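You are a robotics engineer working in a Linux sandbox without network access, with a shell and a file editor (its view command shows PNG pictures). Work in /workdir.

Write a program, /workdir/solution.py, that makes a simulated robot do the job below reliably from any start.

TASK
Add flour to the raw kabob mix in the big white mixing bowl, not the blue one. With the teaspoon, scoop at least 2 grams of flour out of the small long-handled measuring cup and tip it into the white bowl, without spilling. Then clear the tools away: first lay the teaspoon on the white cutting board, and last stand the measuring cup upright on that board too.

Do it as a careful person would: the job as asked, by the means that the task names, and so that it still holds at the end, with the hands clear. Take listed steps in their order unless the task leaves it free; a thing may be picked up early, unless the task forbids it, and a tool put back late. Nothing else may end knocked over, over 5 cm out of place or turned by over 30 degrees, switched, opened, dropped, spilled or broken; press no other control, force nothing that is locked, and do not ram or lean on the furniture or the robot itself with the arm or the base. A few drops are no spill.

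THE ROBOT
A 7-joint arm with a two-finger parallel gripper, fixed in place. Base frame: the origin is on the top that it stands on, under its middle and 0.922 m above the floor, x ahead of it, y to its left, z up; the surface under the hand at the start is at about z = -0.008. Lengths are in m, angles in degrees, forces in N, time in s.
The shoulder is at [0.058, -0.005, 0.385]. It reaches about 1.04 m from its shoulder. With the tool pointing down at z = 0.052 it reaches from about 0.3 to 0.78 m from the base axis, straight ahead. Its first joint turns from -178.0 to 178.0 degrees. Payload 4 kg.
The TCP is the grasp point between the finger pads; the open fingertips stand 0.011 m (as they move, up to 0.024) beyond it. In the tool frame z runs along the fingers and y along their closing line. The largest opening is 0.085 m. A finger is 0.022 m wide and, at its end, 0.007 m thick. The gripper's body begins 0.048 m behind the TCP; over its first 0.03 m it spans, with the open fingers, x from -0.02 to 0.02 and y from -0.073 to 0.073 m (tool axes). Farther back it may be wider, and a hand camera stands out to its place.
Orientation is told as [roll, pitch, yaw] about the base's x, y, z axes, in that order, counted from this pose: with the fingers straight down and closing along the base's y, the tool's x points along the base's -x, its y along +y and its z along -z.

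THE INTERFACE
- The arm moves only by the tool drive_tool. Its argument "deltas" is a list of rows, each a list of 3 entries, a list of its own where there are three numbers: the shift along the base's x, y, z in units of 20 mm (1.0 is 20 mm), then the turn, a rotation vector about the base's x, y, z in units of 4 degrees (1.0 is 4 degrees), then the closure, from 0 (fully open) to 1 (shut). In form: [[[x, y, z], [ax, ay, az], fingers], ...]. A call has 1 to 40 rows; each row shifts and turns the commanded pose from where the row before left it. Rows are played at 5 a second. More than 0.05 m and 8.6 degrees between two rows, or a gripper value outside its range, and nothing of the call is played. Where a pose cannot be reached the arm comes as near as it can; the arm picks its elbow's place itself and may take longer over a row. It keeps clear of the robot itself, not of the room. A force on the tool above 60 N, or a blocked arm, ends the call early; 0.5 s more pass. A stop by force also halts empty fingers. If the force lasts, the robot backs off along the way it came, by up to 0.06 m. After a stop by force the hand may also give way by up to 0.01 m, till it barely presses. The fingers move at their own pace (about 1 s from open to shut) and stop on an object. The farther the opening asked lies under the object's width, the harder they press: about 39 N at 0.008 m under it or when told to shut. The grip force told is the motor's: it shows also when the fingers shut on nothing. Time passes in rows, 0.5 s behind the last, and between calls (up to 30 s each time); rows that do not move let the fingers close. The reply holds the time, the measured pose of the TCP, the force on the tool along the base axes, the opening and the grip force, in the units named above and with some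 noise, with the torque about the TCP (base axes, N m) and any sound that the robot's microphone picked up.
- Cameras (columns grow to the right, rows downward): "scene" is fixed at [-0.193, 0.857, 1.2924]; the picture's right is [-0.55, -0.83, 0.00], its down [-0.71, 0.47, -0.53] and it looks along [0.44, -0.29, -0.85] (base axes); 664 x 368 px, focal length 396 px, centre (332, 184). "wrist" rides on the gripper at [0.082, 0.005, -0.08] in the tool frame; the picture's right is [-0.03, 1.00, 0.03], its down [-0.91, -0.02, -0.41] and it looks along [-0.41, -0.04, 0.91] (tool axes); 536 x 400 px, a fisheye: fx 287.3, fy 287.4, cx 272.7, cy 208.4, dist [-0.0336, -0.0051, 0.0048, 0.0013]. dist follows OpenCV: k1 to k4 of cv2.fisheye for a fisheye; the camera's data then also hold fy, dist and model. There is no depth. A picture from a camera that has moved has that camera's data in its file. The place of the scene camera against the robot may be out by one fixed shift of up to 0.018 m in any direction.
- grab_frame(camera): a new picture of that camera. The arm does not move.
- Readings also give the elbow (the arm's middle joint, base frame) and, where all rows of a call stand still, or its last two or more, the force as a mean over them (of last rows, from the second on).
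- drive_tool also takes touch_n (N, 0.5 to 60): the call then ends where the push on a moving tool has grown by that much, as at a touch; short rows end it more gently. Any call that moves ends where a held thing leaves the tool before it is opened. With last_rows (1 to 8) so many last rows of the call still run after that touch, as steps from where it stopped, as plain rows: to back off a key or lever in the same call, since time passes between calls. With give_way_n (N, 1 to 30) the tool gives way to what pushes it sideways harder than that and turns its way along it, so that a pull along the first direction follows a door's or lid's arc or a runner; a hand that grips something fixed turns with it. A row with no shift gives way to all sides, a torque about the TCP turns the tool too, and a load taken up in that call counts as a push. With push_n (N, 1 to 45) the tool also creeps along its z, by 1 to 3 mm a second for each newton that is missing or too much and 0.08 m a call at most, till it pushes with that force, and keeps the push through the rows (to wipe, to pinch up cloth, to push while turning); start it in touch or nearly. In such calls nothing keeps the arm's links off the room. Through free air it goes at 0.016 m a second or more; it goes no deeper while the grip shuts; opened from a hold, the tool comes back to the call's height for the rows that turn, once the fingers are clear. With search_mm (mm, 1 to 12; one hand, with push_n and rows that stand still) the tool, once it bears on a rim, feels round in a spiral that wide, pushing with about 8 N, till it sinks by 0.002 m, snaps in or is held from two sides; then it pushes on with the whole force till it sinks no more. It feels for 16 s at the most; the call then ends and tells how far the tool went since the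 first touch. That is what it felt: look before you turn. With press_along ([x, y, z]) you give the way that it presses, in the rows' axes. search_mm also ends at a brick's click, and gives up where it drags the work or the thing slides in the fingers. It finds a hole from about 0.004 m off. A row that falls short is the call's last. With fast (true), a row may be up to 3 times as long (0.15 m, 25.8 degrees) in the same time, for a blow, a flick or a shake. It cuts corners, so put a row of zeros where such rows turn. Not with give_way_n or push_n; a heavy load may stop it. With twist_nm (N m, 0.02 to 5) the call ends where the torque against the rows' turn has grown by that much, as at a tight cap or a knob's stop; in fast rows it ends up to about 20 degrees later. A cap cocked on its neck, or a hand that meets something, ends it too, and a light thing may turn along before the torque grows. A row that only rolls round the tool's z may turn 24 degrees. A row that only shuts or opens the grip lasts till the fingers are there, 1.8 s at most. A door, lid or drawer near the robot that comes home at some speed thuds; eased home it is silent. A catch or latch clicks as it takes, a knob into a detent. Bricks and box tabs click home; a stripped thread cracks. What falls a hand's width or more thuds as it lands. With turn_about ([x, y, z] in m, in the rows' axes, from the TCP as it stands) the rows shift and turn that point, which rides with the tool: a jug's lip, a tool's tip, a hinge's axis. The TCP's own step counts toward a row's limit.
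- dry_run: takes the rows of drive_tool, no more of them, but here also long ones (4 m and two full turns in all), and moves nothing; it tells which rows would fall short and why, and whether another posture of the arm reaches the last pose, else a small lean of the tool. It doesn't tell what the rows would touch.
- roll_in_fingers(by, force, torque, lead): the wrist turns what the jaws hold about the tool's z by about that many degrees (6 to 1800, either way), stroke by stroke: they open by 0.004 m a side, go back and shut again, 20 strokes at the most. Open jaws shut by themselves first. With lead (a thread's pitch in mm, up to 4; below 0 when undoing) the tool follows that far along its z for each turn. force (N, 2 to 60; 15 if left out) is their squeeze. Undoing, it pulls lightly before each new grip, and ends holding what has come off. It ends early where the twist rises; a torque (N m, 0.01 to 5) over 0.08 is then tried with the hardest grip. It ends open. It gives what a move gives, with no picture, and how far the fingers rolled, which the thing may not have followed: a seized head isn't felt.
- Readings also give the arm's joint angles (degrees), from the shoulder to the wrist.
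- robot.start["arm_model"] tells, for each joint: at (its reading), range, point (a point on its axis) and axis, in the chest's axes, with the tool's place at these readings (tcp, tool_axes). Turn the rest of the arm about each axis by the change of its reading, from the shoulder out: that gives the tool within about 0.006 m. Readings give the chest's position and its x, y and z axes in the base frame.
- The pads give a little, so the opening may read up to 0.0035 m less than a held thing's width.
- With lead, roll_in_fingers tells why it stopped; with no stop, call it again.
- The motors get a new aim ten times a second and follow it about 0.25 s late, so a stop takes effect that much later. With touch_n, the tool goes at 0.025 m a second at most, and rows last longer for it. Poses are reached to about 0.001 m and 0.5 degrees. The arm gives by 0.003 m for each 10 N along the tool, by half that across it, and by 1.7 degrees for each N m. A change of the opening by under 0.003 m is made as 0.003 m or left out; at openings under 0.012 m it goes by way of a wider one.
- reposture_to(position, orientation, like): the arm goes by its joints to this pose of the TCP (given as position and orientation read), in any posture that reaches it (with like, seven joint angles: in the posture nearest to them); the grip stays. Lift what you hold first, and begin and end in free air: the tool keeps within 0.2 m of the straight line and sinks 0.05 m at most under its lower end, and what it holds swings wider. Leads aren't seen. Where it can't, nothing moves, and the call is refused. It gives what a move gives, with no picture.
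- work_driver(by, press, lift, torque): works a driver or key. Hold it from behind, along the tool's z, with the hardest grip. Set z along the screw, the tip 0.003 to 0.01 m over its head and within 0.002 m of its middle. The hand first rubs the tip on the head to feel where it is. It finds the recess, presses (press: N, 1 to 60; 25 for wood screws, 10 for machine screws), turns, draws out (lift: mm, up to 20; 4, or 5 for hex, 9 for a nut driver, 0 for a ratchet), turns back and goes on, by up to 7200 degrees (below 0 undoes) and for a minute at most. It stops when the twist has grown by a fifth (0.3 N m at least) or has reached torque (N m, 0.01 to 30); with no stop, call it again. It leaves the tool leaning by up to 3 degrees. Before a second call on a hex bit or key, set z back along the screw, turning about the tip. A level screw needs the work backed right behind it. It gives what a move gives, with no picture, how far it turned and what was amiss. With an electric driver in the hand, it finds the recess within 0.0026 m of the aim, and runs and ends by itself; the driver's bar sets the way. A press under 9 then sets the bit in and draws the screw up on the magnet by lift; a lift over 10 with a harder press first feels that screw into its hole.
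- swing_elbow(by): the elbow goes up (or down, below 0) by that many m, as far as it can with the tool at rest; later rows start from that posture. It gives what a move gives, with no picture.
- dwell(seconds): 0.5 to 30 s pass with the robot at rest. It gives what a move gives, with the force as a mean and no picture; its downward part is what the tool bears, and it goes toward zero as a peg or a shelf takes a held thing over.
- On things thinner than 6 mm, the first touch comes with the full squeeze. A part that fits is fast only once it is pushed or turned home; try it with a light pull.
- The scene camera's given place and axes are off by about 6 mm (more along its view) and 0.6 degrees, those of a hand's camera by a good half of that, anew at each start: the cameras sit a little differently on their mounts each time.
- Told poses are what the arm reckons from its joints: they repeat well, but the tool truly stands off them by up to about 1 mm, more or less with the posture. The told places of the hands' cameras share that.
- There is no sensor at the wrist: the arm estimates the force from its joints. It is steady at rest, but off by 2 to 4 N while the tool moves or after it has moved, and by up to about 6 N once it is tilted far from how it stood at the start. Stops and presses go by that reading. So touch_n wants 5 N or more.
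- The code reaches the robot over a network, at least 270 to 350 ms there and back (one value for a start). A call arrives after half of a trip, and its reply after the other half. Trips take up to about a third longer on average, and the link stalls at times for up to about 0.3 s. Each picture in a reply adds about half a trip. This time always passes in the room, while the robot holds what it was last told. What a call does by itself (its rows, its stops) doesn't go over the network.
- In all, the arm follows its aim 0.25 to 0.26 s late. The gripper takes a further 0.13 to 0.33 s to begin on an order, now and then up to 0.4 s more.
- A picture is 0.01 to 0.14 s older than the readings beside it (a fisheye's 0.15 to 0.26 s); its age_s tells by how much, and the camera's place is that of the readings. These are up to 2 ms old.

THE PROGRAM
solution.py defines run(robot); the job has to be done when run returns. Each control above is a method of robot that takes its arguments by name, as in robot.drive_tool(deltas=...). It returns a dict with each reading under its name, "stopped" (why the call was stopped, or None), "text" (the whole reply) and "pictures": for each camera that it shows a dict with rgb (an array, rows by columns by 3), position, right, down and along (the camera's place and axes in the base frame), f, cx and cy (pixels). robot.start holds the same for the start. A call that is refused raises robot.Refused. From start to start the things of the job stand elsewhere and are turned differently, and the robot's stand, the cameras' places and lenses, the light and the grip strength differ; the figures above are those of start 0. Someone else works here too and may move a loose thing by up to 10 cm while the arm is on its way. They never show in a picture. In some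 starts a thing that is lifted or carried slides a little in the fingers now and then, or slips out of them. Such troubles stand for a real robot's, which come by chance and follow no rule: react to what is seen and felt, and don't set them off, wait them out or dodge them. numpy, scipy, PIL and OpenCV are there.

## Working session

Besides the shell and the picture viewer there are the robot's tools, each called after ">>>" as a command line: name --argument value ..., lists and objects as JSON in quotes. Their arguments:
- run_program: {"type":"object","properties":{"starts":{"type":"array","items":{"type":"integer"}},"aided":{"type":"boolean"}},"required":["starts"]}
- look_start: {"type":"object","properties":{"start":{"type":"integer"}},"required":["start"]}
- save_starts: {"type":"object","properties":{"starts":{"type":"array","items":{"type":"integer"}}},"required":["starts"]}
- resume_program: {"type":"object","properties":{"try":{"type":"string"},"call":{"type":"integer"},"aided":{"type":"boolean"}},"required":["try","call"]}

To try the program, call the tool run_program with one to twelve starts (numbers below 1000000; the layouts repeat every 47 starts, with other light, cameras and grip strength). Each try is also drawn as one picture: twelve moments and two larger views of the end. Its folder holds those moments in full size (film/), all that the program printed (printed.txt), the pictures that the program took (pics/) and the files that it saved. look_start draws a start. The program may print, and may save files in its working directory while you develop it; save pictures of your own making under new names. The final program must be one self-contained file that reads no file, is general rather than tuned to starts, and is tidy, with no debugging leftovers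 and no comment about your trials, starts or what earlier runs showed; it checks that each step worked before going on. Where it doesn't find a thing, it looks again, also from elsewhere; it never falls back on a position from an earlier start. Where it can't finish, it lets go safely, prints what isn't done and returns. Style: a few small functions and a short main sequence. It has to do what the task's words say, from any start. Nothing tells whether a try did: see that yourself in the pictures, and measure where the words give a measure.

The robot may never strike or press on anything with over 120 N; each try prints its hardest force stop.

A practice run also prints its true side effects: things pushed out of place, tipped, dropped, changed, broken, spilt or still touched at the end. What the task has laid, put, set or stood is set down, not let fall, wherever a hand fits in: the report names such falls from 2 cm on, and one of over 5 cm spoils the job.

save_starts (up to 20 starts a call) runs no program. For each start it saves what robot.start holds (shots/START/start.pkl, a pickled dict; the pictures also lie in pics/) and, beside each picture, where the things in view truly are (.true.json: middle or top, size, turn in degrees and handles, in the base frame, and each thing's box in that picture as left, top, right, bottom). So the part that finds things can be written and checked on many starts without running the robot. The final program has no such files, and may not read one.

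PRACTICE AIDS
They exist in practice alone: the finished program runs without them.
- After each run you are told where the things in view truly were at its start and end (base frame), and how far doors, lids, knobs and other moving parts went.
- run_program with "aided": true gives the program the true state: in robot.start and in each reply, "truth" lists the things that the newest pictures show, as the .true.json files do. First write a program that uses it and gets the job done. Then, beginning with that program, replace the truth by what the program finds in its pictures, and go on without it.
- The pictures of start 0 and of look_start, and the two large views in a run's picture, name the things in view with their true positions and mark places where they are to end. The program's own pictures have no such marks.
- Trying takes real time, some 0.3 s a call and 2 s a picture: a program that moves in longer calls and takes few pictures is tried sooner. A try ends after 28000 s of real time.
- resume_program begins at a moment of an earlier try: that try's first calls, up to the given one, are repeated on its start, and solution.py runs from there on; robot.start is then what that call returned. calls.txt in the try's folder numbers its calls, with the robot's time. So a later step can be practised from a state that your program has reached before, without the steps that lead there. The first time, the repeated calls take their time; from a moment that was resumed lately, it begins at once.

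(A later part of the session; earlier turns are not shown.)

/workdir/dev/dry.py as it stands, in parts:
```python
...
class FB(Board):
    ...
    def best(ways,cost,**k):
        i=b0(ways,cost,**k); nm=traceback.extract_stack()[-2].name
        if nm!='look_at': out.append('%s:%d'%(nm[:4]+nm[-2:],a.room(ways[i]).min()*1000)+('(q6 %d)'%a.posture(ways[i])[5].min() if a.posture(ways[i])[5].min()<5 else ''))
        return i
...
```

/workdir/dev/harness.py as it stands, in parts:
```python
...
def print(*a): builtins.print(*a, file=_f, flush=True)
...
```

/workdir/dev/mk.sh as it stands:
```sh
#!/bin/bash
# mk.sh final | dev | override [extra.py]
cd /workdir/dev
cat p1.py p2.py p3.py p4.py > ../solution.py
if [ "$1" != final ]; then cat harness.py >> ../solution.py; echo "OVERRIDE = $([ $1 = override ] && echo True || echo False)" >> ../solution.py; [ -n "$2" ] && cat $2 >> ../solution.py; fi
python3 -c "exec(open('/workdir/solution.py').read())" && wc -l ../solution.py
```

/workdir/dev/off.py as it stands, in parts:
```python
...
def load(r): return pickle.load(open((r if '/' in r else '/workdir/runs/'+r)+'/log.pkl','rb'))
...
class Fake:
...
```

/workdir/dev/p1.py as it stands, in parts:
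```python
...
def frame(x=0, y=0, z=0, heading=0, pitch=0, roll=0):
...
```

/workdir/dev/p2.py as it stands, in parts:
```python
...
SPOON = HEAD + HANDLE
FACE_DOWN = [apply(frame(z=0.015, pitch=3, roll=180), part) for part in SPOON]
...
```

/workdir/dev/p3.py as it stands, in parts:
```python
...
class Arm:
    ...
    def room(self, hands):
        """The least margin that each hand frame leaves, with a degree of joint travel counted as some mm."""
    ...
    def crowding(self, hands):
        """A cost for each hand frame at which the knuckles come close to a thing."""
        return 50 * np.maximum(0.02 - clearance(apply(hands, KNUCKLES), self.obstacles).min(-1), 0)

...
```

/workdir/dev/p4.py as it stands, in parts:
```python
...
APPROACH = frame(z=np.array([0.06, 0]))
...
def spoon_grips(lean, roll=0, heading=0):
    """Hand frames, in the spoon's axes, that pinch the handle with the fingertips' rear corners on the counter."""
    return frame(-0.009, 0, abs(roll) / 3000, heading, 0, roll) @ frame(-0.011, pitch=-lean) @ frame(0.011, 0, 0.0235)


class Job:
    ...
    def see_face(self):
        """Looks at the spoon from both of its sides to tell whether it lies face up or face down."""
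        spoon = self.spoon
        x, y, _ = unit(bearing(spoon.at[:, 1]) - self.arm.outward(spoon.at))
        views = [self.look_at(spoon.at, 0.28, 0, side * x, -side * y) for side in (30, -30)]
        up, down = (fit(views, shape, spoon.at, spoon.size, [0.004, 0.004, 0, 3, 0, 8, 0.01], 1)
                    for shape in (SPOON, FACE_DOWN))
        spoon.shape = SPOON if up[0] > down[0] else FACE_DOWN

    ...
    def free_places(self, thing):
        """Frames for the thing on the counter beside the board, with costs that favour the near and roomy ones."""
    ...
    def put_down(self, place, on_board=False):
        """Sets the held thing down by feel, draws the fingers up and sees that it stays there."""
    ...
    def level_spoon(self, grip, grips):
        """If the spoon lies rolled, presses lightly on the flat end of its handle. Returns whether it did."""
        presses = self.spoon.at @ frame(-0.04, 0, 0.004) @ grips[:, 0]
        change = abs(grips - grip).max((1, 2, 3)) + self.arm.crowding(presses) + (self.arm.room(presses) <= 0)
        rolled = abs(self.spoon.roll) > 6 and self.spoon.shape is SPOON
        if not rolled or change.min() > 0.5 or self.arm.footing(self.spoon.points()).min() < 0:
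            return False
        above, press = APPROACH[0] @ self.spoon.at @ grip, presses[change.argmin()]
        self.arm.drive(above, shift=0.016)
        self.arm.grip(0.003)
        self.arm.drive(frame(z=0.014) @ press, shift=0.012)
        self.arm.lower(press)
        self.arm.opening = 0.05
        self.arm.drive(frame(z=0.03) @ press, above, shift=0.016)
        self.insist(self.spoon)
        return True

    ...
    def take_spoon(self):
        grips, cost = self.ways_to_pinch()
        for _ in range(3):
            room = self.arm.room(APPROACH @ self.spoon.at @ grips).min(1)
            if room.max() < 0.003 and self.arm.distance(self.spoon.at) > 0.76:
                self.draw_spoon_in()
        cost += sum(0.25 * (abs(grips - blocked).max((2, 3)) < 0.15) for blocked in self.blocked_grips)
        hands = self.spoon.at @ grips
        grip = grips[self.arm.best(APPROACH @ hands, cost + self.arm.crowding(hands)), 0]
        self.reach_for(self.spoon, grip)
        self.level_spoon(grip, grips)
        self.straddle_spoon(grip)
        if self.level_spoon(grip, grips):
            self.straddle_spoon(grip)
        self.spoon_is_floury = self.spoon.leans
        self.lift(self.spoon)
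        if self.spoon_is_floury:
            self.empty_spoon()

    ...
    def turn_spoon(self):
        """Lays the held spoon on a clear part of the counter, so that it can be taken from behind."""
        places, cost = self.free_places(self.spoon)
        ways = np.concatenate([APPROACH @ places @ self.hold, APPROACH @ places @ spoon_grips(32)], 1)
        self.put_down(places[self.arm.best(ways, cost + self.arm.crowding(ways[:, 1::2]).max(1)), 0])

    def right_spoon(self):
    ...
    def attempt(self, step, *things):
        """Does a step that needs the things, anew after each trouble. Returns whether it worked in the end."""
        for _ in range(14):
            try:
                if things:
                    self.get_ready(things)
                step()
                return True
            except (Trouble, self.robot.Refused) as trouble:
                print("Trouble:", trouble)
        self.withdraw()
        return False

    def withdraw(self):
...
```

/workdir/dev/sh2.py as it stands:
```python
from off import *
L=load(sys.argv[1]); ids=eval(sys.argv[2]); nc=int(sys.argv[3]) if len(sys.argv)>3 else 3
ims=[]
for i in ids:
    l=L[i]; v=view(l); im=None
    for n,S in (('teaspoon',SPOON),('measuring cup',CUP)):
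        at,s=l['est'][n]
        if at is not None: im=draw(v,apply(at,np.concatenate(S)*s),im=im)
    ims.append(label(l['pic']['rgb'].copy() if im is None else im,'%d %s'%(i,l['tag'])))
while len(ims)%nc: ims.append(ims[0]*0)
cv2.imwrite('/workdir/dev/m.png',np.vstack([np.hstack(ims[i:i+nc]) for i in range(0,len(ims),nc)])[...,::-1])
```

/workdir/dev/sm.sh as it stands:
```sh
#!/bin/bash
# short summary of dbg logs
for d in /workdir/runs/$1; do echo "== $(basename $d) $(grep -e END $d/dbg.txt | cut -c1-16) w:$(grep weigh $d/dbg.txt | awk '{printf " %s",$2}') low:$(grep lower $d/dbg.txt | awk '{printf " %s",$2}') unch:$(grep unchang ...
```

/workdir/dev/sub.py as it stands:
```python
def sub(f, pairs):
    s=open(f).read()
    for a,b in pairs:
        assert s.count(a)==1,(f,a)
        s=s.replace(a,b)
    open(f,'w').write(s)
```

```bash
cd /workdir/dev; ./sm.sh '059*'
```

```text
== 059_start282  w: low: 6.4 -0.0 1.1 0.1 -0.1 1.2 0.0 -0.1 1.1 -0.1 1.0 0.2 1.2 -0.2 1.2 -0.2 1.2 -0.1 1.1 0.1 1.2 0.3 -0.1 1.1 0.0 1.1 -0.2 -0.0 1.1 -0.1 1.0 -0.1 -0.1 1.0 0.0 1.4 0.3 1.2 -0.2 1.0 0.0 0.2 1.1 0.0 1.1 0.1 1.0 -0.1 1.2 0.0 1.1 -0.1 -0.0 0.9 0.2 1.1 0.1 1.0 0.1 -0.1 1.1 0.2 -0.2 1.1 0.2 -0.3 1.1 -0.1 0.1 1.0 -0.1 -0.1 1.1 -0.0 -0.5 1.2 0.1 -0.0 1.1 0.1 -0.0 1.4 0.1 -0.0 1.1 0.2 -0.0 1.2 -0.0 1.0 0.4 1.1 -0.2 0.2 1.1 0.1 0.9 0.0 1.0 0.1 1.3 -0.2 1.2 -0.1 1.3 0.5 1.0 0.0 1.1 -0.1 1.0 -0.0 1.3 -0.1 1.2 -0.2 1.1 -0.2 1.2 0.3 1.2 0.1 1.1 0.1 1.1 0.1 1.2 0.2 0.1 1.2 -0.0 1.2 0.0 1.2 -0.1 1.1 0.0 1.0 0.0 1.0 -0.2 0.9 0.1 1.1 0.1 1.0 0.0 1.1 -0.1 1.0 0.1 -0.0 1.0 -0.0 1.2 0.1 1.0 0.3 -0.0 1.2 -0.2 0.9 0.0 1.1 0.2 -0.1 1.1 -0.0 0.9 -0.1 1.0 0.0 1.0 0.0 1.2 -0.1 1.1 0.0 1.1 -0.1 -0.0 unch: z: -0.0085 {}
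 1    #8 take_spoon/reach_for/insist Trouble: the fingers came down on something
 1    #9 take_spoon/reach_for/insist     check teaspoon False [0.07] (array([ 0.309, -0.052]), 0.971) 5
 1    #9 take_spoon/reach_for/insist Trouble: the teaspoon is not where it was
 1    #41 add_flour/turn_spoon/put_down Trouble: the spoon brings up too little
 1    #68 add_flour/turn_spoon/put_down Trouble: the spoon brings up too little
 1    #94 add_flour/turn_spoon/put_down Trouble: the spoon brings up too little
 1    #125 add_flour/turn_spoon/put_down Trouble: the spoon brings up too little
 1    #153 add_flour/turn_spoon/put_down Trouble: the spoon brings up too little
 1    #177 add_flour/turn_spoon/put_down Trouble: the spoon brings up too little
 1    #202 add_flour/turn_spoon/put_down Trouble: the spoon brings up too little
 1    #226 add_flour/turn_spoon/put_down Trouble: the spoon brings up too little
 1    #253 add_flour/turn_spoon/put_down Trouble: the spoon brings up too little
== 059_start283 END 877.9 4.5833 w: 4.58/0.74 low: 1.7 2.3 1.4 -0.1 2.1 0.1 1.7 2.2 5.6 2.2 3.9 2.1 -0.8 -0.3 1.3 1.1 -0.1 1.2 -0.3 1.1 2.2 0.1 unch: 0.98 0.97 z: -0.0127 {}
 1    #11 take_spoon/reach_for/insist     check teaspoon False [0.06] (array([ 0.486, -0.152]), 0.997) -4
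 1    #11 take_spoon/reach_for/insist Trouble: the teaspoon is not where it was
 1    #24 take_spoon/straddle_spoon/insist     STOPPED drive_tool stopped in row 5: the held thing left the tool; the commanded pose is now the m
 1    #31 take_spoon/straddle_spoon/insist     STOPPED drive_tool stopped in row 8: the held thing left the tool; the commanded pose is now the m
 1    #45 take_spoon/straddle_spoon/insist     STOPPED drive_tool stopped in row 5: the held thing left the tool; the commanded pose is now the m
 1    #56 attempt/add_flour/pour     STOPPED drive_tool stopped in row 20: the held thing left the tool; the commanded pose is now the measured o
 1    #56 attempt/add_flour/pour     TEXT drive_tool heard: thud [79.2, 65.6, 29.5, 69.1, -25.7, 17.6, -9.6]
 1    #64 take_spoon/straddle_spoon/insist     STOPPED drive_tool stopped in row 8: the held thing left the tool; the commanded pose is now the m
== 059_start284 END 256.4 3.8226 w: 3.82/0.00 low: 0.6 3.4 1.3 unch: 0.99 0.91 z: -0.0086 {}
 1    #15 attempt/lay_spoon/put_down     check teaspoon False [0.13] (array([-0.11, -0.12]), 1.019) -2
== 059_start285 END 263.7 3.9161 w: 2.27/0.00 1.65/0.03 low: 0.8 0.9 0.2 unch: 0.98 0.93 z: -0.0102 {}
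== 059_start286 END 316.4 4.4692 w: 1.97/0.09 0.77/0.11 1.73/0.43 low: 0.8 0.8 0.2 unch: 0.99 0.94 z: -0.0076 {}
== 059_start287 END 285.6 3.2160 w: 2.36/0.04 0.86/0.00 low: -0.5 -0.4 -0.2 unch: 0.98 0.92 z: -0.0085 {}
== 059_start288 END 455.9 5.5814 w: 2.59/0.00 2.99/0.14 low: 0.2 0.3 0.1 -1.1 0.3 1.7 0.6 unch: 0.99 0.94 z: -0.0053 {}
 1    #9 take_spoon/straddle_spoon/insist     STOPPED drive_tool stopped in row 5: the held thing left the tool; the commanded pose is now the me
 1    #16 take_spoon/straddle_spoon/insist     check teaspoon False [0.04] (array([ 0.33, -0.1 ]), 0.998) 1
 1    #16 take_spoon/straddle_spoon/insist Trouble: the teaspoon is not where it was
 1    #23 take_spoon/straddle_spoon/insist     STOPPED drive_tool stopped in row 5: the held thing left the tool; the commanded pose is now the m
== 059_start289 END 337.4 4.0232 w: 4.02/0.00 low: 0.9 2.5 0.9 -0.1 1.0 1.8 1.0 unch: 1.0 0.96 z: -0.0037 {}
 1    #9 take_spoon/straddle_spoon/insist     STOPPED drive_tool stopped in row 5: the held thing left the tool; the commanded pose is now the me
== 059_start290 END 311.3 5.5314 w: 3.19/0.03 2.34/0.88 low: 0.3 2.9 -0.6 unch: 0.98 0.98 z: -0.0083 {}
 1    #8 take_spoon/reach_for/insist     check teaspoon False [0.09] (array([ 0.346, -0.087]), 1.002) 0
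 1    #8 take_spoon/reach_for/insist Trouble: the teaspoon is not where it was
== 059_start291 END 267.1 4.0206 w: 2.93/0.12 1.09/0.18 low: 0.6 -0.9 0.3 unch: 0.99 0.97 z: -0.0027 {}
== 059_start292 END 212.7 3.8247 w: 3.82/0.00 low: 0.4 1.9 0.9 unch: 0.97 0.93 z: -0.0013 {}
== 059_start293 END 308.5 4.4319 w: 2.65/0.13 1.78/0.50 low: 1.0 0.4 1.0 1.4 1.2 unch: 0.97 0.94 z: -0.0038 {}
```

```bash
cd /workdir/dev; ls ../runs/059_start282 | head; ls ../runs/059_start282/pics | wc -l; cut -c1-140 ../runs/059_start282/dbg.txt | grep -v look_at | sed -n 1,75p
```

```text
dbg.txt
pics
printed.txt
solution.py
554
    calib [ 1.7 -0.1  0.6] -0.0085 {}
    spot white bowl True [0.26 0.09 0.09] (array([0.749, 0.073]), 0.982) 0
    spot measuring cup True [0.5  0.13 0.12] (array([ 0.477, -0.034]), 0.998) 0
    spot teaspoon True [0.35 0.17 0.15] (array([ 0.312, -0.049]), 1.002) 0
    board {}
    best take_spoon room 17 [[64.0, 31.0, -118.0], [73.0, 29.0, -128.0]]
#8 take_spoon/reach_for/insist 78.8 [  69   58   10   91   54   25 -111] 0.0853 0.0
    check teaspoon True [0.28] (array([ 0.309, -0.052]), 0.971) 5
    lower 6.4
Trouble: the fingers came down on something
    best take_spoon room 19 [[24.0, 34.0, -72.0], [27.0, 29.0, -77.0]]
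#9 take_spoon/reach_for/insist 101.8 [ 58  58   4  81  18  33 -68] 0.0853 0.1
    check teaspoon False [0.07] (array([ 0.309, -0.052]), 0.971) 5
Trouble: the teaspoon is not where it was
    spot teaspoon True [0.32 0.16 0.16] (array([ 0.262, -0.081]), 0.996) 5
    face [0.36 0.2 ] up {}
    best take_spoon room 19 [[26.0, 33.0, -79.0], [30.0, 28.0, -84.0]]
#15 take_spoon/reach_for/insist 162.9 [ 64  56   4  86  20  31 -73] 0.0853 0.1
    check teaspoon True [0.34] (array([ 0.262, -0.082]), 0.997) -10
    lower -0.0
#16 take_spoon/level_spoon/insist 174.2 [ 63  56   4  86  18  31 -72] 0.0499 0.0
    check teaspoon True [0.3] (array([ 0.264, -0.084]), 0.991) -2
    lower 1.1
#17 take_spoon/straddle_spoon/insist 182.7 [ 64  62   6  85  18  25 -74] 0.0241 0.1
    check teaspoon True [0.39] (array([ 0.263, -0.083]), 0.986) -2
    best turn_spoon room 17 [[18.0, 58.0, -113.0], [32.0, 68.0, -127.0]]
    lower 0.1
#18 add_flour/turn_spoon/put_down 206.3 [  63   65   16   63    1   56 -102] 0.0847 0.0
    check teaspoon True [0.43] (array([ 0.33 , -0.062]), 0.997) 12
    best take_spoon room 19 [[19.0, 57.0, -112.0], [20.0, 52.0, -114.0]]
#19 take_spoon/reach_for/insist 212.6 [  57   64    3   64   16   56 -110] 0.0847 0.0
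    check teaspoon True [0.44] (array([ 0.33 , -0.062]), 1.001) 14
    lower -0.1
#20 take_spoon/level_spoon/insist 223.5 [  57   64    4   64   15   56 -109] 0.0505 0.1
    check teaspoon True [0.35] (array([ 0.329, -0.061]), 1.008) -4
    lower 1.2
#21 take_spoon/straddle_spoon/insist 232.2 [  58   70    5   62   15   52 -110] 0.0244 0.0
    check teaspoon True [0.38] (array([ 0.329, -0.06 ]), 1.011) 3
    best turn_spoon room 17 [[18.0, 58.0, -113.0], [32.0, 68.0, -127.0]]
    lower 0.0
#22 add_flour/turn_spoon/put_down 256.1 [  58   65    6   62   12   58 -109] 0.0853 0.0
    check teaspoon True [0.43] (array([ 0.33 , -0.061]), 1.005) 15
    best take_spoon room 19 [[19.0, 57.0, -112.0], [20.0, 52.0, -114.0]]
#23 take_spoon/reach_for/insist 261.7 [  57   64    3   63   16   56 -109] 0.0853 0.1
    check teaspoon True [0.42] (array([ 0.33, -0.06]), 1.001) 15
    lower -0.1
#24 take_spoon/level_spoon/insist 272.7 [  57   64    4   64   15   55 -108] 0.0496 0.0
    check teaspoon True [0.43] (array([ 0.33 , -0.059]), 1.002) 0
    lower 1.1
#25 take_spoon/straddle_spoon/insist 281.1 [  58   70    5   62   14   52 -110] 0.0235 0.0
    check teaspoon True [0.42] (array([ 0.33 , -0.059]), 1.001) -3
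    best turn_spoon room 17 [[18.0, 58.0, -114.0], [32.0, 68.0, -127.0]]
    lower -0.1
#26 add_flour/turn_spoon/put_down 304.9 [  58   65    6   62   12   57 -109] 0.0853 0.0
    check teaspoon True [0.42] (array([ 0.33 , -0.061]), 1.004) -2
    best take_spoon room 19 [[19.0, 57.0, -113.0], [20.0, 53.0, -115.0]]
#27 take_spoon/reach_for/insist 310.4 [  57   65    3   63   16   57 -110] 0.0853 0.1
    check teaspoon True [0.43] (array([ 0.33, -0.06]), 1.005) -2
    lower 1.0
#28 take_spoon/straddle_spoon/insist 319.2 [  57   70    4   62   15   52 -111] 0.0235 0.0
    check teaspoon True [0.43] (array([ 0.33, -0.06]), 1.007) 6
    best turn_spoon room 17 [[18.0, 58.0, -114.0], [32.0, 68.0, -127.0]]
    lower 0.2
#29 add_flour/turn_spoon/put_down 343.1 [  58   65    5   62   13   58 -110] 0.0847 0.0
    check teaspoon True [0.32] (array([ 0.331, -0.06 ]), 0.999) -9
    best take_spoon room 19 [[19.0, 58.0, -113.0], [20.0, 53.0, -115.0]]
#30 take_spoon/reach_for/insist 348.7 [  57   65    3   62   15   57 -110] 0.0853 0.2
    check teaspoon True [0.34] (array([ 0.331, -0.06 ]), 1.011) 1
    lower 1.2
#31 take_spoon/straddle_spoon/insist 357.6 [  57   70    3   61   16   53 -112] 0.0244 0.0
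    check teaspoon True [0.37] (array([ 0.331, -0.059]), 1.008) 1
    best turn_spoon room 17 [[18.0, 58.0, -113.0], [32.0, 68.0, -127.0]]
    lower -0.2
#32 add_flour/turn_spoon/put_down 381.3 [  57   64    4   63   15   57 -110] 0.0853 0.0
    check teaspoon True [0.43] (array([ 0.331, -0.06 ]), 1.002) 0
```

```bash
cd /workdir/dev; python3 - <<'E'
from sub import sub
sub('p4.py',[
('''        self.spoon_is_floury = self.spoon.leans
''','''        self.spoon_is_floury, self.blocked_grips = self.spoon.leans, []
'''),
('''        for _ in range(14):
            try:
''','''        deadline = self.arm.reading["time_s"] + 1500
        for _ in range(14):
            try:
'''),
('''                print("Trouble:", trouble)
''','''                print("Trouble:", trouble)
            if self.arm.reading["time_s"] > deadline:
                break
'''),
])
E
grep -h -A1 "add_flour/scoop " ../runs/0[3-5]*/dbg.txt | grep " hold" | awk '{gsub(/[\[\]]/,"",$2); print $2}' | sort -n | awk '{a[NR]=$1}END{for(i=1;i<=14;i++)printf a[i]" "; print "... n="NR, "median", a[int(NR/2)]}'; cut -c1-140 ../runs/059_start283/dbg.txt | grep -v look_at | grep -v "best" | sed -n 5,130p | cut -c1-110
```

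```text
0.16 0.17 0.17 0.18 0.18 0.2 0.23 0.23 0.23 0.23 0.23 0.24 0.25 0.25 ... n=158 median 0.4
    board {}
#8 take_spoon/reach_for/insist 73.2 [50 75 -2 39 -3 46 13] 0.0853 0.2
    check teaspoon True [0.36] (array([ 0.372, -0.015]), 0.99) -1
    lower 1.7
#9 take_spoon/straddle_spoon/insist 82.4 [50 81 -1 36 -3 43 12] 0.0235 0.1
    check teaspoon True [0.31] (array([ 0.372, -0.014]), 0.992) -2
    lower 2.3
#10 add_flour/turn_spoon/put_down 109.3 [ 62  76  36  42 -16  71 -99] 0.0853 0.0
    check teaspoon True [0.34] (array([ 0.486, -0.152]), 0.997) -4
#11 take_spoon/reach_for/insist 124.9 [ 25  74  -3  49 -32  66 114] 0.0853 0.1
    check teaspoon False [0.06] (array([ 0.486, -0.152]), 0.997) -4
Trouble: the teaspoon is not where it was
    spot teaspoon True [0.31 0.13 0.12] (array([ 0.443, -0.186]), 0.999) -4
    face [0.26 0.29] DOWN {}
#17 take_spoon/reach_for/insist 179.2 [  58   73    1   48   26   72 -124] 0.0853 0.0
    check teaspoon True [0.34] (array([ 0.441, -0.186]), 1.002) 0
    lower 1.4
#18 take_spoon/straddle_spoon/insist 188.3 [  59   78    2   47   26   68 -125] 0.0243 0.1
    check teaspoon True [0.29] (array([ 0.44 , -0.184]), 0.988) 25
    lower -0.1
#19 add_flour/turn_spoon/put_down 212.1 [  56   76    3   41   26   73 -114] 0.0853 0.1
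    check teaspoon True [0.31] (array([ 0.48 , -0.151]), 0.991) -2
#20 take_spoon/reach_for/insist 228.7 [ 26  77  -3  40 -29  74 116] 0.0853 0.0
    check teaspoon True [0.29] (array([ 0.477, -0.15 ]), 0.984) -12
    lower 2.1
#21 take_spoon/straddle_spoon/insist 237.8 [ 26  84  -4  35 -28  73 118] 0.0243 0.1
    check teaspoon True [0.27] (array([ 0.476, -0.15 ]), 0.989) -12
    lower 0.1
#22 add_flour/turn_spoon/put_down 262.0 [ 26  70  -4  57 -35  54 104] 0.0853 0.0
    check teaspoon True [0.3] (array([ 0.481, -0.122]), 0.993) -6
#23 take_spoon/reach_for/insist 267.7 [ 27  71  -1  56 -38  56 106] 0.0853 0.0
    check teaspoon True [0.3] (array([ 0.484, -0.123]), 0.976) -4
    lower 1.7
#24 take_spoon/straddle_spoon/insist 276.8 [ 26  77  -2  53 -38  53 109] 0.024 0.0
    check teaspoon True [0.25] (array([ 0.482, -0.122]), 0.987) -14
    STOPPED drive_tool stopped in row 5: the held thing left the tool; the commanded pose is now the measured 
Trouble: stopped in row 5: the held thing left the tool; the commanded pose is now the measured one
    spot teaspoon True [0.28 0.13 0.13] (array([ 0.486, -0.128]), 0.999) -14
    face [0.33 0.22] up {}
#30 take_spoon/reach_for/insist 335.4 [ 26  73  -2  50 -35  62 109] 0.0853 0.0
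    check teaspoon True [0.32] (array([ 0.485, -0.127]), 0.995) 0
    lower 2.2
#31 take_spoon/straddle_spoon/insist 344.3 [ 26  79  -1  47 -36  59 111] 0.024 0.2
    check teaspoon True [0.34] (array([ 0.485, -0.127]), 1.002) 0
    STOPPED drive_tool stopped in row 8: the held thing left the tool; the commanded pose is now the measured 
Trouble: stopped in row 8: the held thing left the tool; the commanded pose is now the measured one
    spot teaspoon True [0.25 0.14 0.12] (array([ 0.502, -0.135]), 0.993) 0
    face [0.37 0.21] up {}
#37 take_spoon/reach_for/insist 403.6 [ 25  72   0  52 -36  62 110] 0.0853 0.1
    check teaspoon True [0.38] (array([ 0.502, -0.135]), 0.995) -9
    lower 5.6
#38 take_spoon/level_spoon/insist 418.1 [ 23  73  -3  52 -35  61 110] 0.0497 0.1
    check teaspoon True [0.38] (array([ 0.502, -0.135]), 0.996) -11
    lower 2.2
#39 take_spoon/straddle_spoon/insist 426.8 [ 23  79  -4  50 -35  58 112] 0.0235 0.1
    check teaspoon True [0.41] (array([ 0.503, -0.135]), 1.01) -16
    lower 3.9
#40 take_spoon/level_spoon/insist 441.3 [ 23  72  -6  53 -32  60 107] 0.0505 0.1
    check teaspoon True [0.39] (array([ 0.502, -0.135]), 0.999) -12
    lower 2.1
#41 take_spoon/straddle_spoon/insist 450.1 [ 22  78  -7  50 -32  56 110] 0.0235 0.2
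    check teaspoon True [0.42] (array([ 0.503, -0.135]), 1.013) -16
    lower -0.8
#42 add_flour/turn_spoon/put_down 477.0 [ 74  89  77  40 -48  75 -80] 0.0848 0.0
    check teaspoon True [0.21] (array([ 0.51 , -0.121]), 0.99) -9
#43 take_spoon/reach_for/insist 486.4 [  57   79    3   35   30   73 -108] 0.0848 0.2
    check teaspoon True [0.24] (array([ 0.509, -0.121]), 0.979) -11
    lower -0.3
#44 take_spoon/level_spoon/insist 497.9 [  57   79    4   36   29   72 -108] 0.0497 0.0
    check teaspoon True [0.32] (array([ 0.509, -0.122]), 0.984) 6
    lower 1.3
#45 take_spoon/straddle_spoon/insist 506.8 [  57   85    5   32   28   71 -110] 0.024 0.1
    check teaspoon True [0.32] (array([ 0.508, -0.122]), 0.99) 3
    STOPPED drive_tool stopped in row 5: the held thing left the tool; the commanded pose is now the measured 
Trouble: stopped in row 5: the held thing left the tool; the commanded pose is now the measured one
    spot teaspoon True [0.29 0.11 0.11] (array([ 0.5  , -0.126]), 0.998) 3
    face [0.31 0.18] up {}
#51 take_spoon/reach_for/insist 570.0 [  58   78    3   37   30   73 -110] 0.0853 0.0
    check teaspoon True [0.32] (array([ 0.502, -0.126]), 0.989) 5
    lower 1.1
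#52 take_spoon/straddle_spoon/insist 579.1 [  57   85    4   32   30   71 -111] 0.0235 0.1
    check teaspoon True [0.32] (array([ 0.503, -0.126]), 0.987) 1
#53 attempt/add_flour/scoop 597.2 [49 63 -1 57 19 80 37] 0.0067 47.7
    hold [0.46] [ 2.6 -0.1  2.4] [ 0.3 -3.  -0.1] None None
#54 add_flour/scoop/insist 597.2 [49 63 -1 57 19 80 37] 0.0067 47.7
    check measuring cup True [0.39] (array([ 0.468, -0.237]), 0.994) 0
#55 attempt/add_flour/pour 627.4 [ 51  85  70  20 -29  90 -93] 0.0065 46.8
    hold [0.39] [ 8.5 -0.3  2.4] [ 0.7 -1.6 -0.7] None None
    check white bowl True [0.39] (array([ 0.771, -0.201]), 0.988) 0
#56 attempt/add_flour/pour 641.0 [ 52  84  68  22 -28  89 -93] 0.0059 45.8
    weigh 4.58/0.74
    STOPPED drive_tool stopped in row 20: the held thing left the tool; the commanded pose is now the measured
    TEXT drive_tool heard: thud [79.2, 65.6, 29.5, 69.1, -25.7, 17.6, -9.6]
Trouble: stopped in row 20: the held thing left the tool; the commanded pose is now the measured one
    spot teaspoon True [0.29 0.17 0.15] (array([ 0.299, -0.061]), 0.993) 1
    face [0.3 0.2] up {}
#62 take_spoon/reach_for/insist 698.9 [ 68  64   9  74  29  16 -57] 0.0853 0.1
    check teaspoon True [0.36] (array([ 0.3  , -0.062]), 0.983) -11
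    lower -0.1
#63 take_spoon/level_spoon/insist 710.1 [ 69  64  10  75  28  16 -57] 0.05 0.0
    check teaspoon True [0.34] (array([ 0.3  , -0.062]), 0.988) -5
    lower 1.2
#64 take_spoon/straddle_spoon/insist 719.0 [ 71  71  13  72  26  12 -60] 0.024 0.1
    check teaspoon True [0.31] (array([ 0.301, -0.061]), 0.978) -1
    STOPPED drive_tool stopped in row 8: the held thing left the tool; the commanded pose is now the measured 
Trouble: stopped in row 8: the held thing left the tool; the commanded pose is now the measured one
    spot teaspoon True [0.3  0.15 0.15] (array([ 0.294, -0.073]), 0.995) -1
    face [0.3 0.2] up {}
#70 take_spoon/reach_for/insist 778.7 [ 70  63  10  77  32  15 -61] 0.0853 0.1
    check teaspoon True [0.31] (array([ 0.295, -0.074]), 0.989) -12
    lower -0.3
#71 take_spoon/level_spoon/insist 790.2 [ 70  63  10  77  31  15 -61] 0.0505 0.1
    check teaspoon True [0.28] (array([ 0.296, -0.075]), 0.987) 6
    lower 1.1
#72 take_spoon/straddle_spoon/insist 799.1 [ 72  70  14  76  30   9 -63] 0.0243 0.0
    check teaspoon True [0.31] (array([ 0.297, -0.075]), 0.983) 5
#73 attempt/lay_spoon/put_down 809.2 [ 62  82 -49  42  39  41  23] 0.0073 47.4
    unchanged 0.98 11417
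    lower 2.2
#74 attempt/lay_spoon/put_down 824.9 [ 62  82 -49  42  40  40  23] 0.0853 0.1
    check teaspoon True [0.46] (array([-0.061, -0.1  ]), 0.992) 6
#77 move_cup/reach_for/insist 846.1 [39 57 -1 81 -8 40 67] 0.0853 0.1
    check measuring cup True [0.33] (array([ 0.466, -0.237]), 0.994) 0
#78 stand_cup/move_cup/insist 850.4 [39 63 -2 80 -6 35 70] 0.0853 0.1
    check measuring cup True [0.49] (array([ 0.466, -0.239]), 0.994) 0
#79 stand_cup/move_cup/put_down 861.2 [71 77  3 28 -6 70 27] 0.0667 46.2
```

```bash
cd /workdir/dev; grep -A1 "face \[0.26" ../runs/059_start283/dbg.txt; python3 sh2.py 059_start283 '[10,15,16,17,18,21,38,41,42]'
```

```text
    face [0.26 0.29] DOWN {}
    best take_spoon room 5 [[27.0, 73.0, -124.0], [27.0, 70.0, -125.0]]
```

View /workdir/dev/m.png

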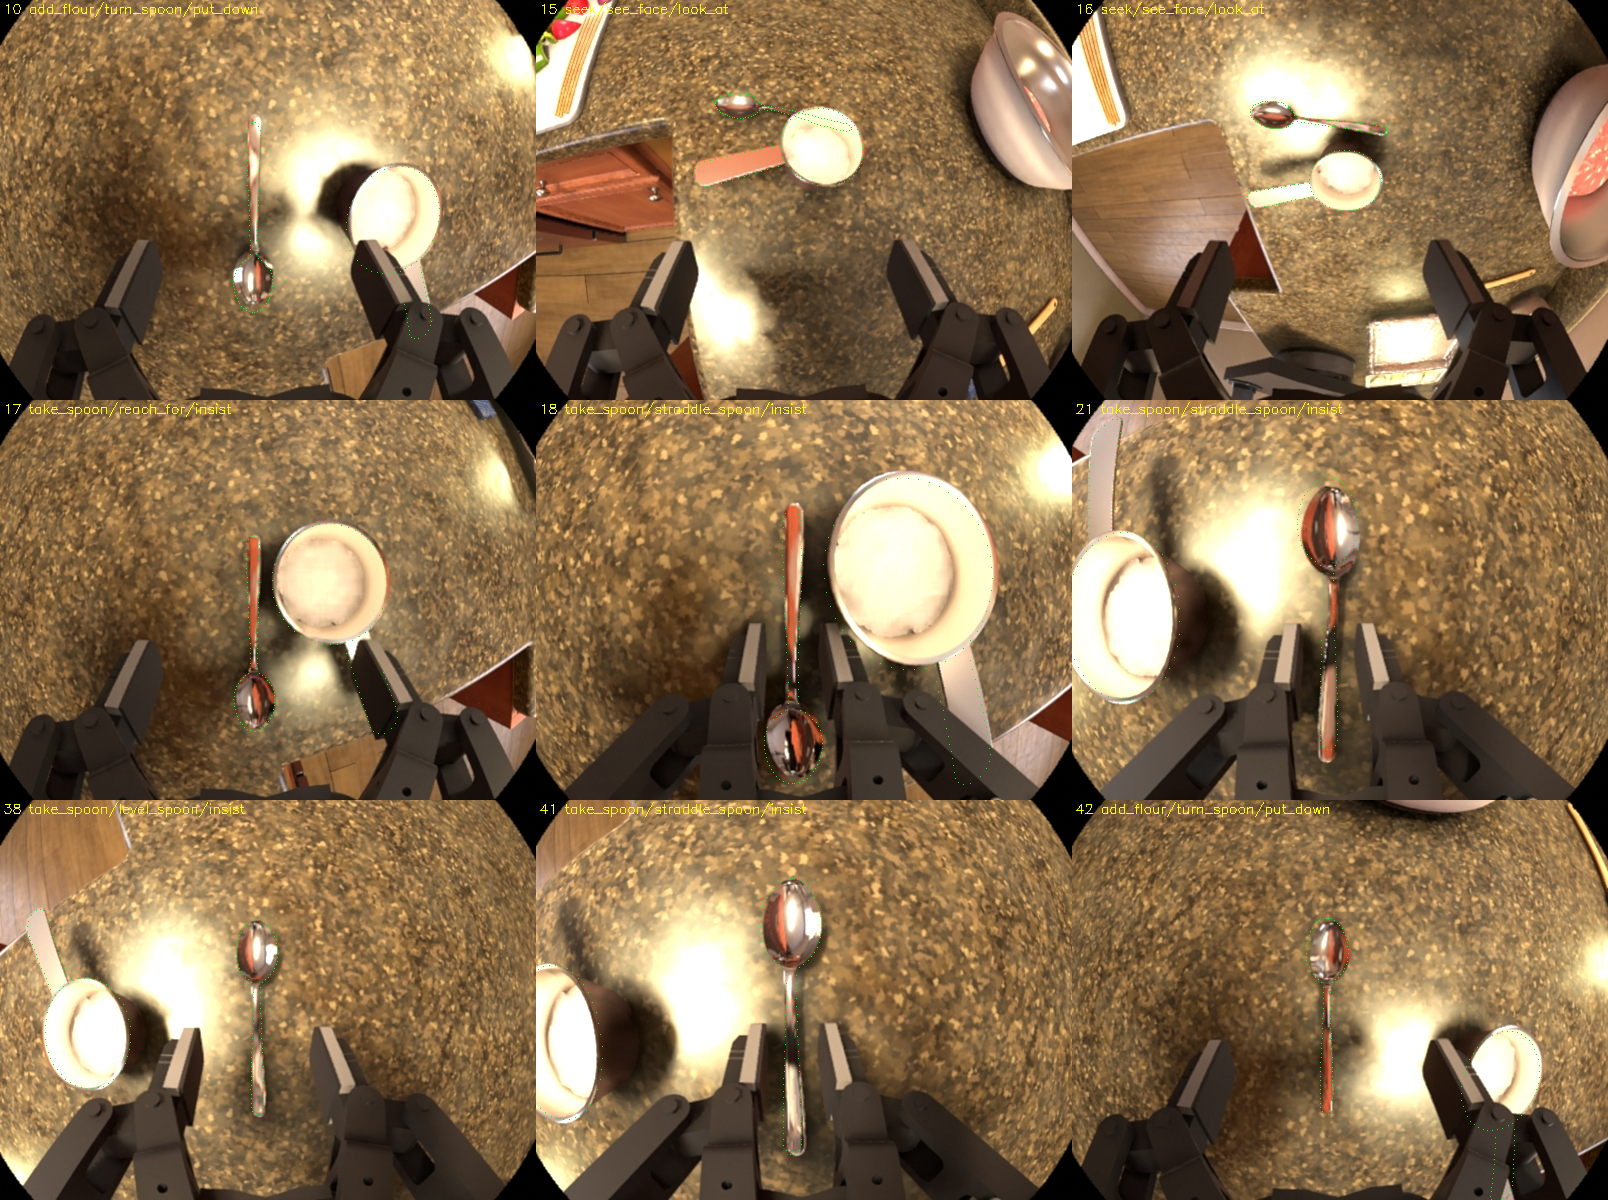

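```bash
cd /workdir/dev; cat > t30.py <<'E'
from off import *
L=load('059_start283')
for i in (37,39):
    l=L[i]; j=Job(Fake(283%47)); j.arm.counter=l['counter']
    for t in (j.spoon,j.cup,j.bowl): t.at,t.size=L[i+1]['est'][t.name]
    print(j.bowl.at[:3,3],j.bowl.size)
    for lean in (32,28,24,20,16):
        g=spoon_grips(lean); print(lean,j.arm.room(j.spoon.at@g).round(4),j.arm.room(j.spoon.at@frame(-.04,0,.004)@g).round(4))
E
python3 t30.py
```

```text
[ 0.738  0.235 -0.013] 0.9883314438756408
32 0.0165 -0.0114
28 0.0186 -0.0036
24 0.0192 0.0047
20 0.0196 0.0133
16 0.0198 0.022
[ 0.738  0.235 -0.013] 0.9883314438756408
32 0.0162 -0.0116
28 0.0186 -0.004
24 0.0192 0.0042
20 0.0196 0.0127
16 0.0198 0.0214
```

```bash
cd /workdir/dev; python3 - <<'E'
from sub import sub
sub('p4.py',[
('''        change = abs(grips - grip).max((1, 2, 3)) + self.arm.crowding(presses) + (self.arm.room(presses) <= 0)
''','''        tight = np.interp(self.arm.room(presses), [0, 0.003, 0.012], [1, 0.3, 0])
        change = abs(grips - grip).max((1, 2, 3)) + self.arm.crowding(presses) + tight
'''),
("spoon.shape = SPOON if up[0] > down[0] else FACE_DOWN","spoon.shape = FACE_DOWN if down[0] > up[0] + 0.05 else SPOON"),
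('''        """Lays the held spoon on a clear part of the counter, so that it can be taken from behind."""
        places, cost = self.free_places(self.spoon)
        ways = np.concatenate([APPROACH @ places @ self.hold, APPROACH @ places @ spoon_grips(32)], 1)
        self.put_down(places[self.arm.best(ways, cost + self.arm.crowding(ways[:, 1::2]).max(1)), 0])
''','''        """Lays the held spoon on a clear part of the counter, so that it can be taken with the best grip."""
        places, cost = self.free_places(self.spoon)
        grip = spoon_grips(32) if self.spoon.shape is SPOON else spoon_grips(0, 35)
        ways = np.concatenate([APPROACH @ places @ self.hold, APPROACH @ places @ grip], 1)
        self.put_down(places[self.arm.best(ways, cost + self.arm.crowding(ways[:, 1::2]).max(1)), 0])
        if self.spoon.shape is FACE_DOWN:
            self.see_face()
'''),
])
E
awk 'length>120{print FILENAME": "FNR}' p?.py; sed -i 's/ low:$(grep lower $d\/dbg.txt |/ low:$(grep lower $d\/dbg.txt | head -24 |/' sm.sh; ./mk.sh dev
```

```text
1188 ../solution.py
```

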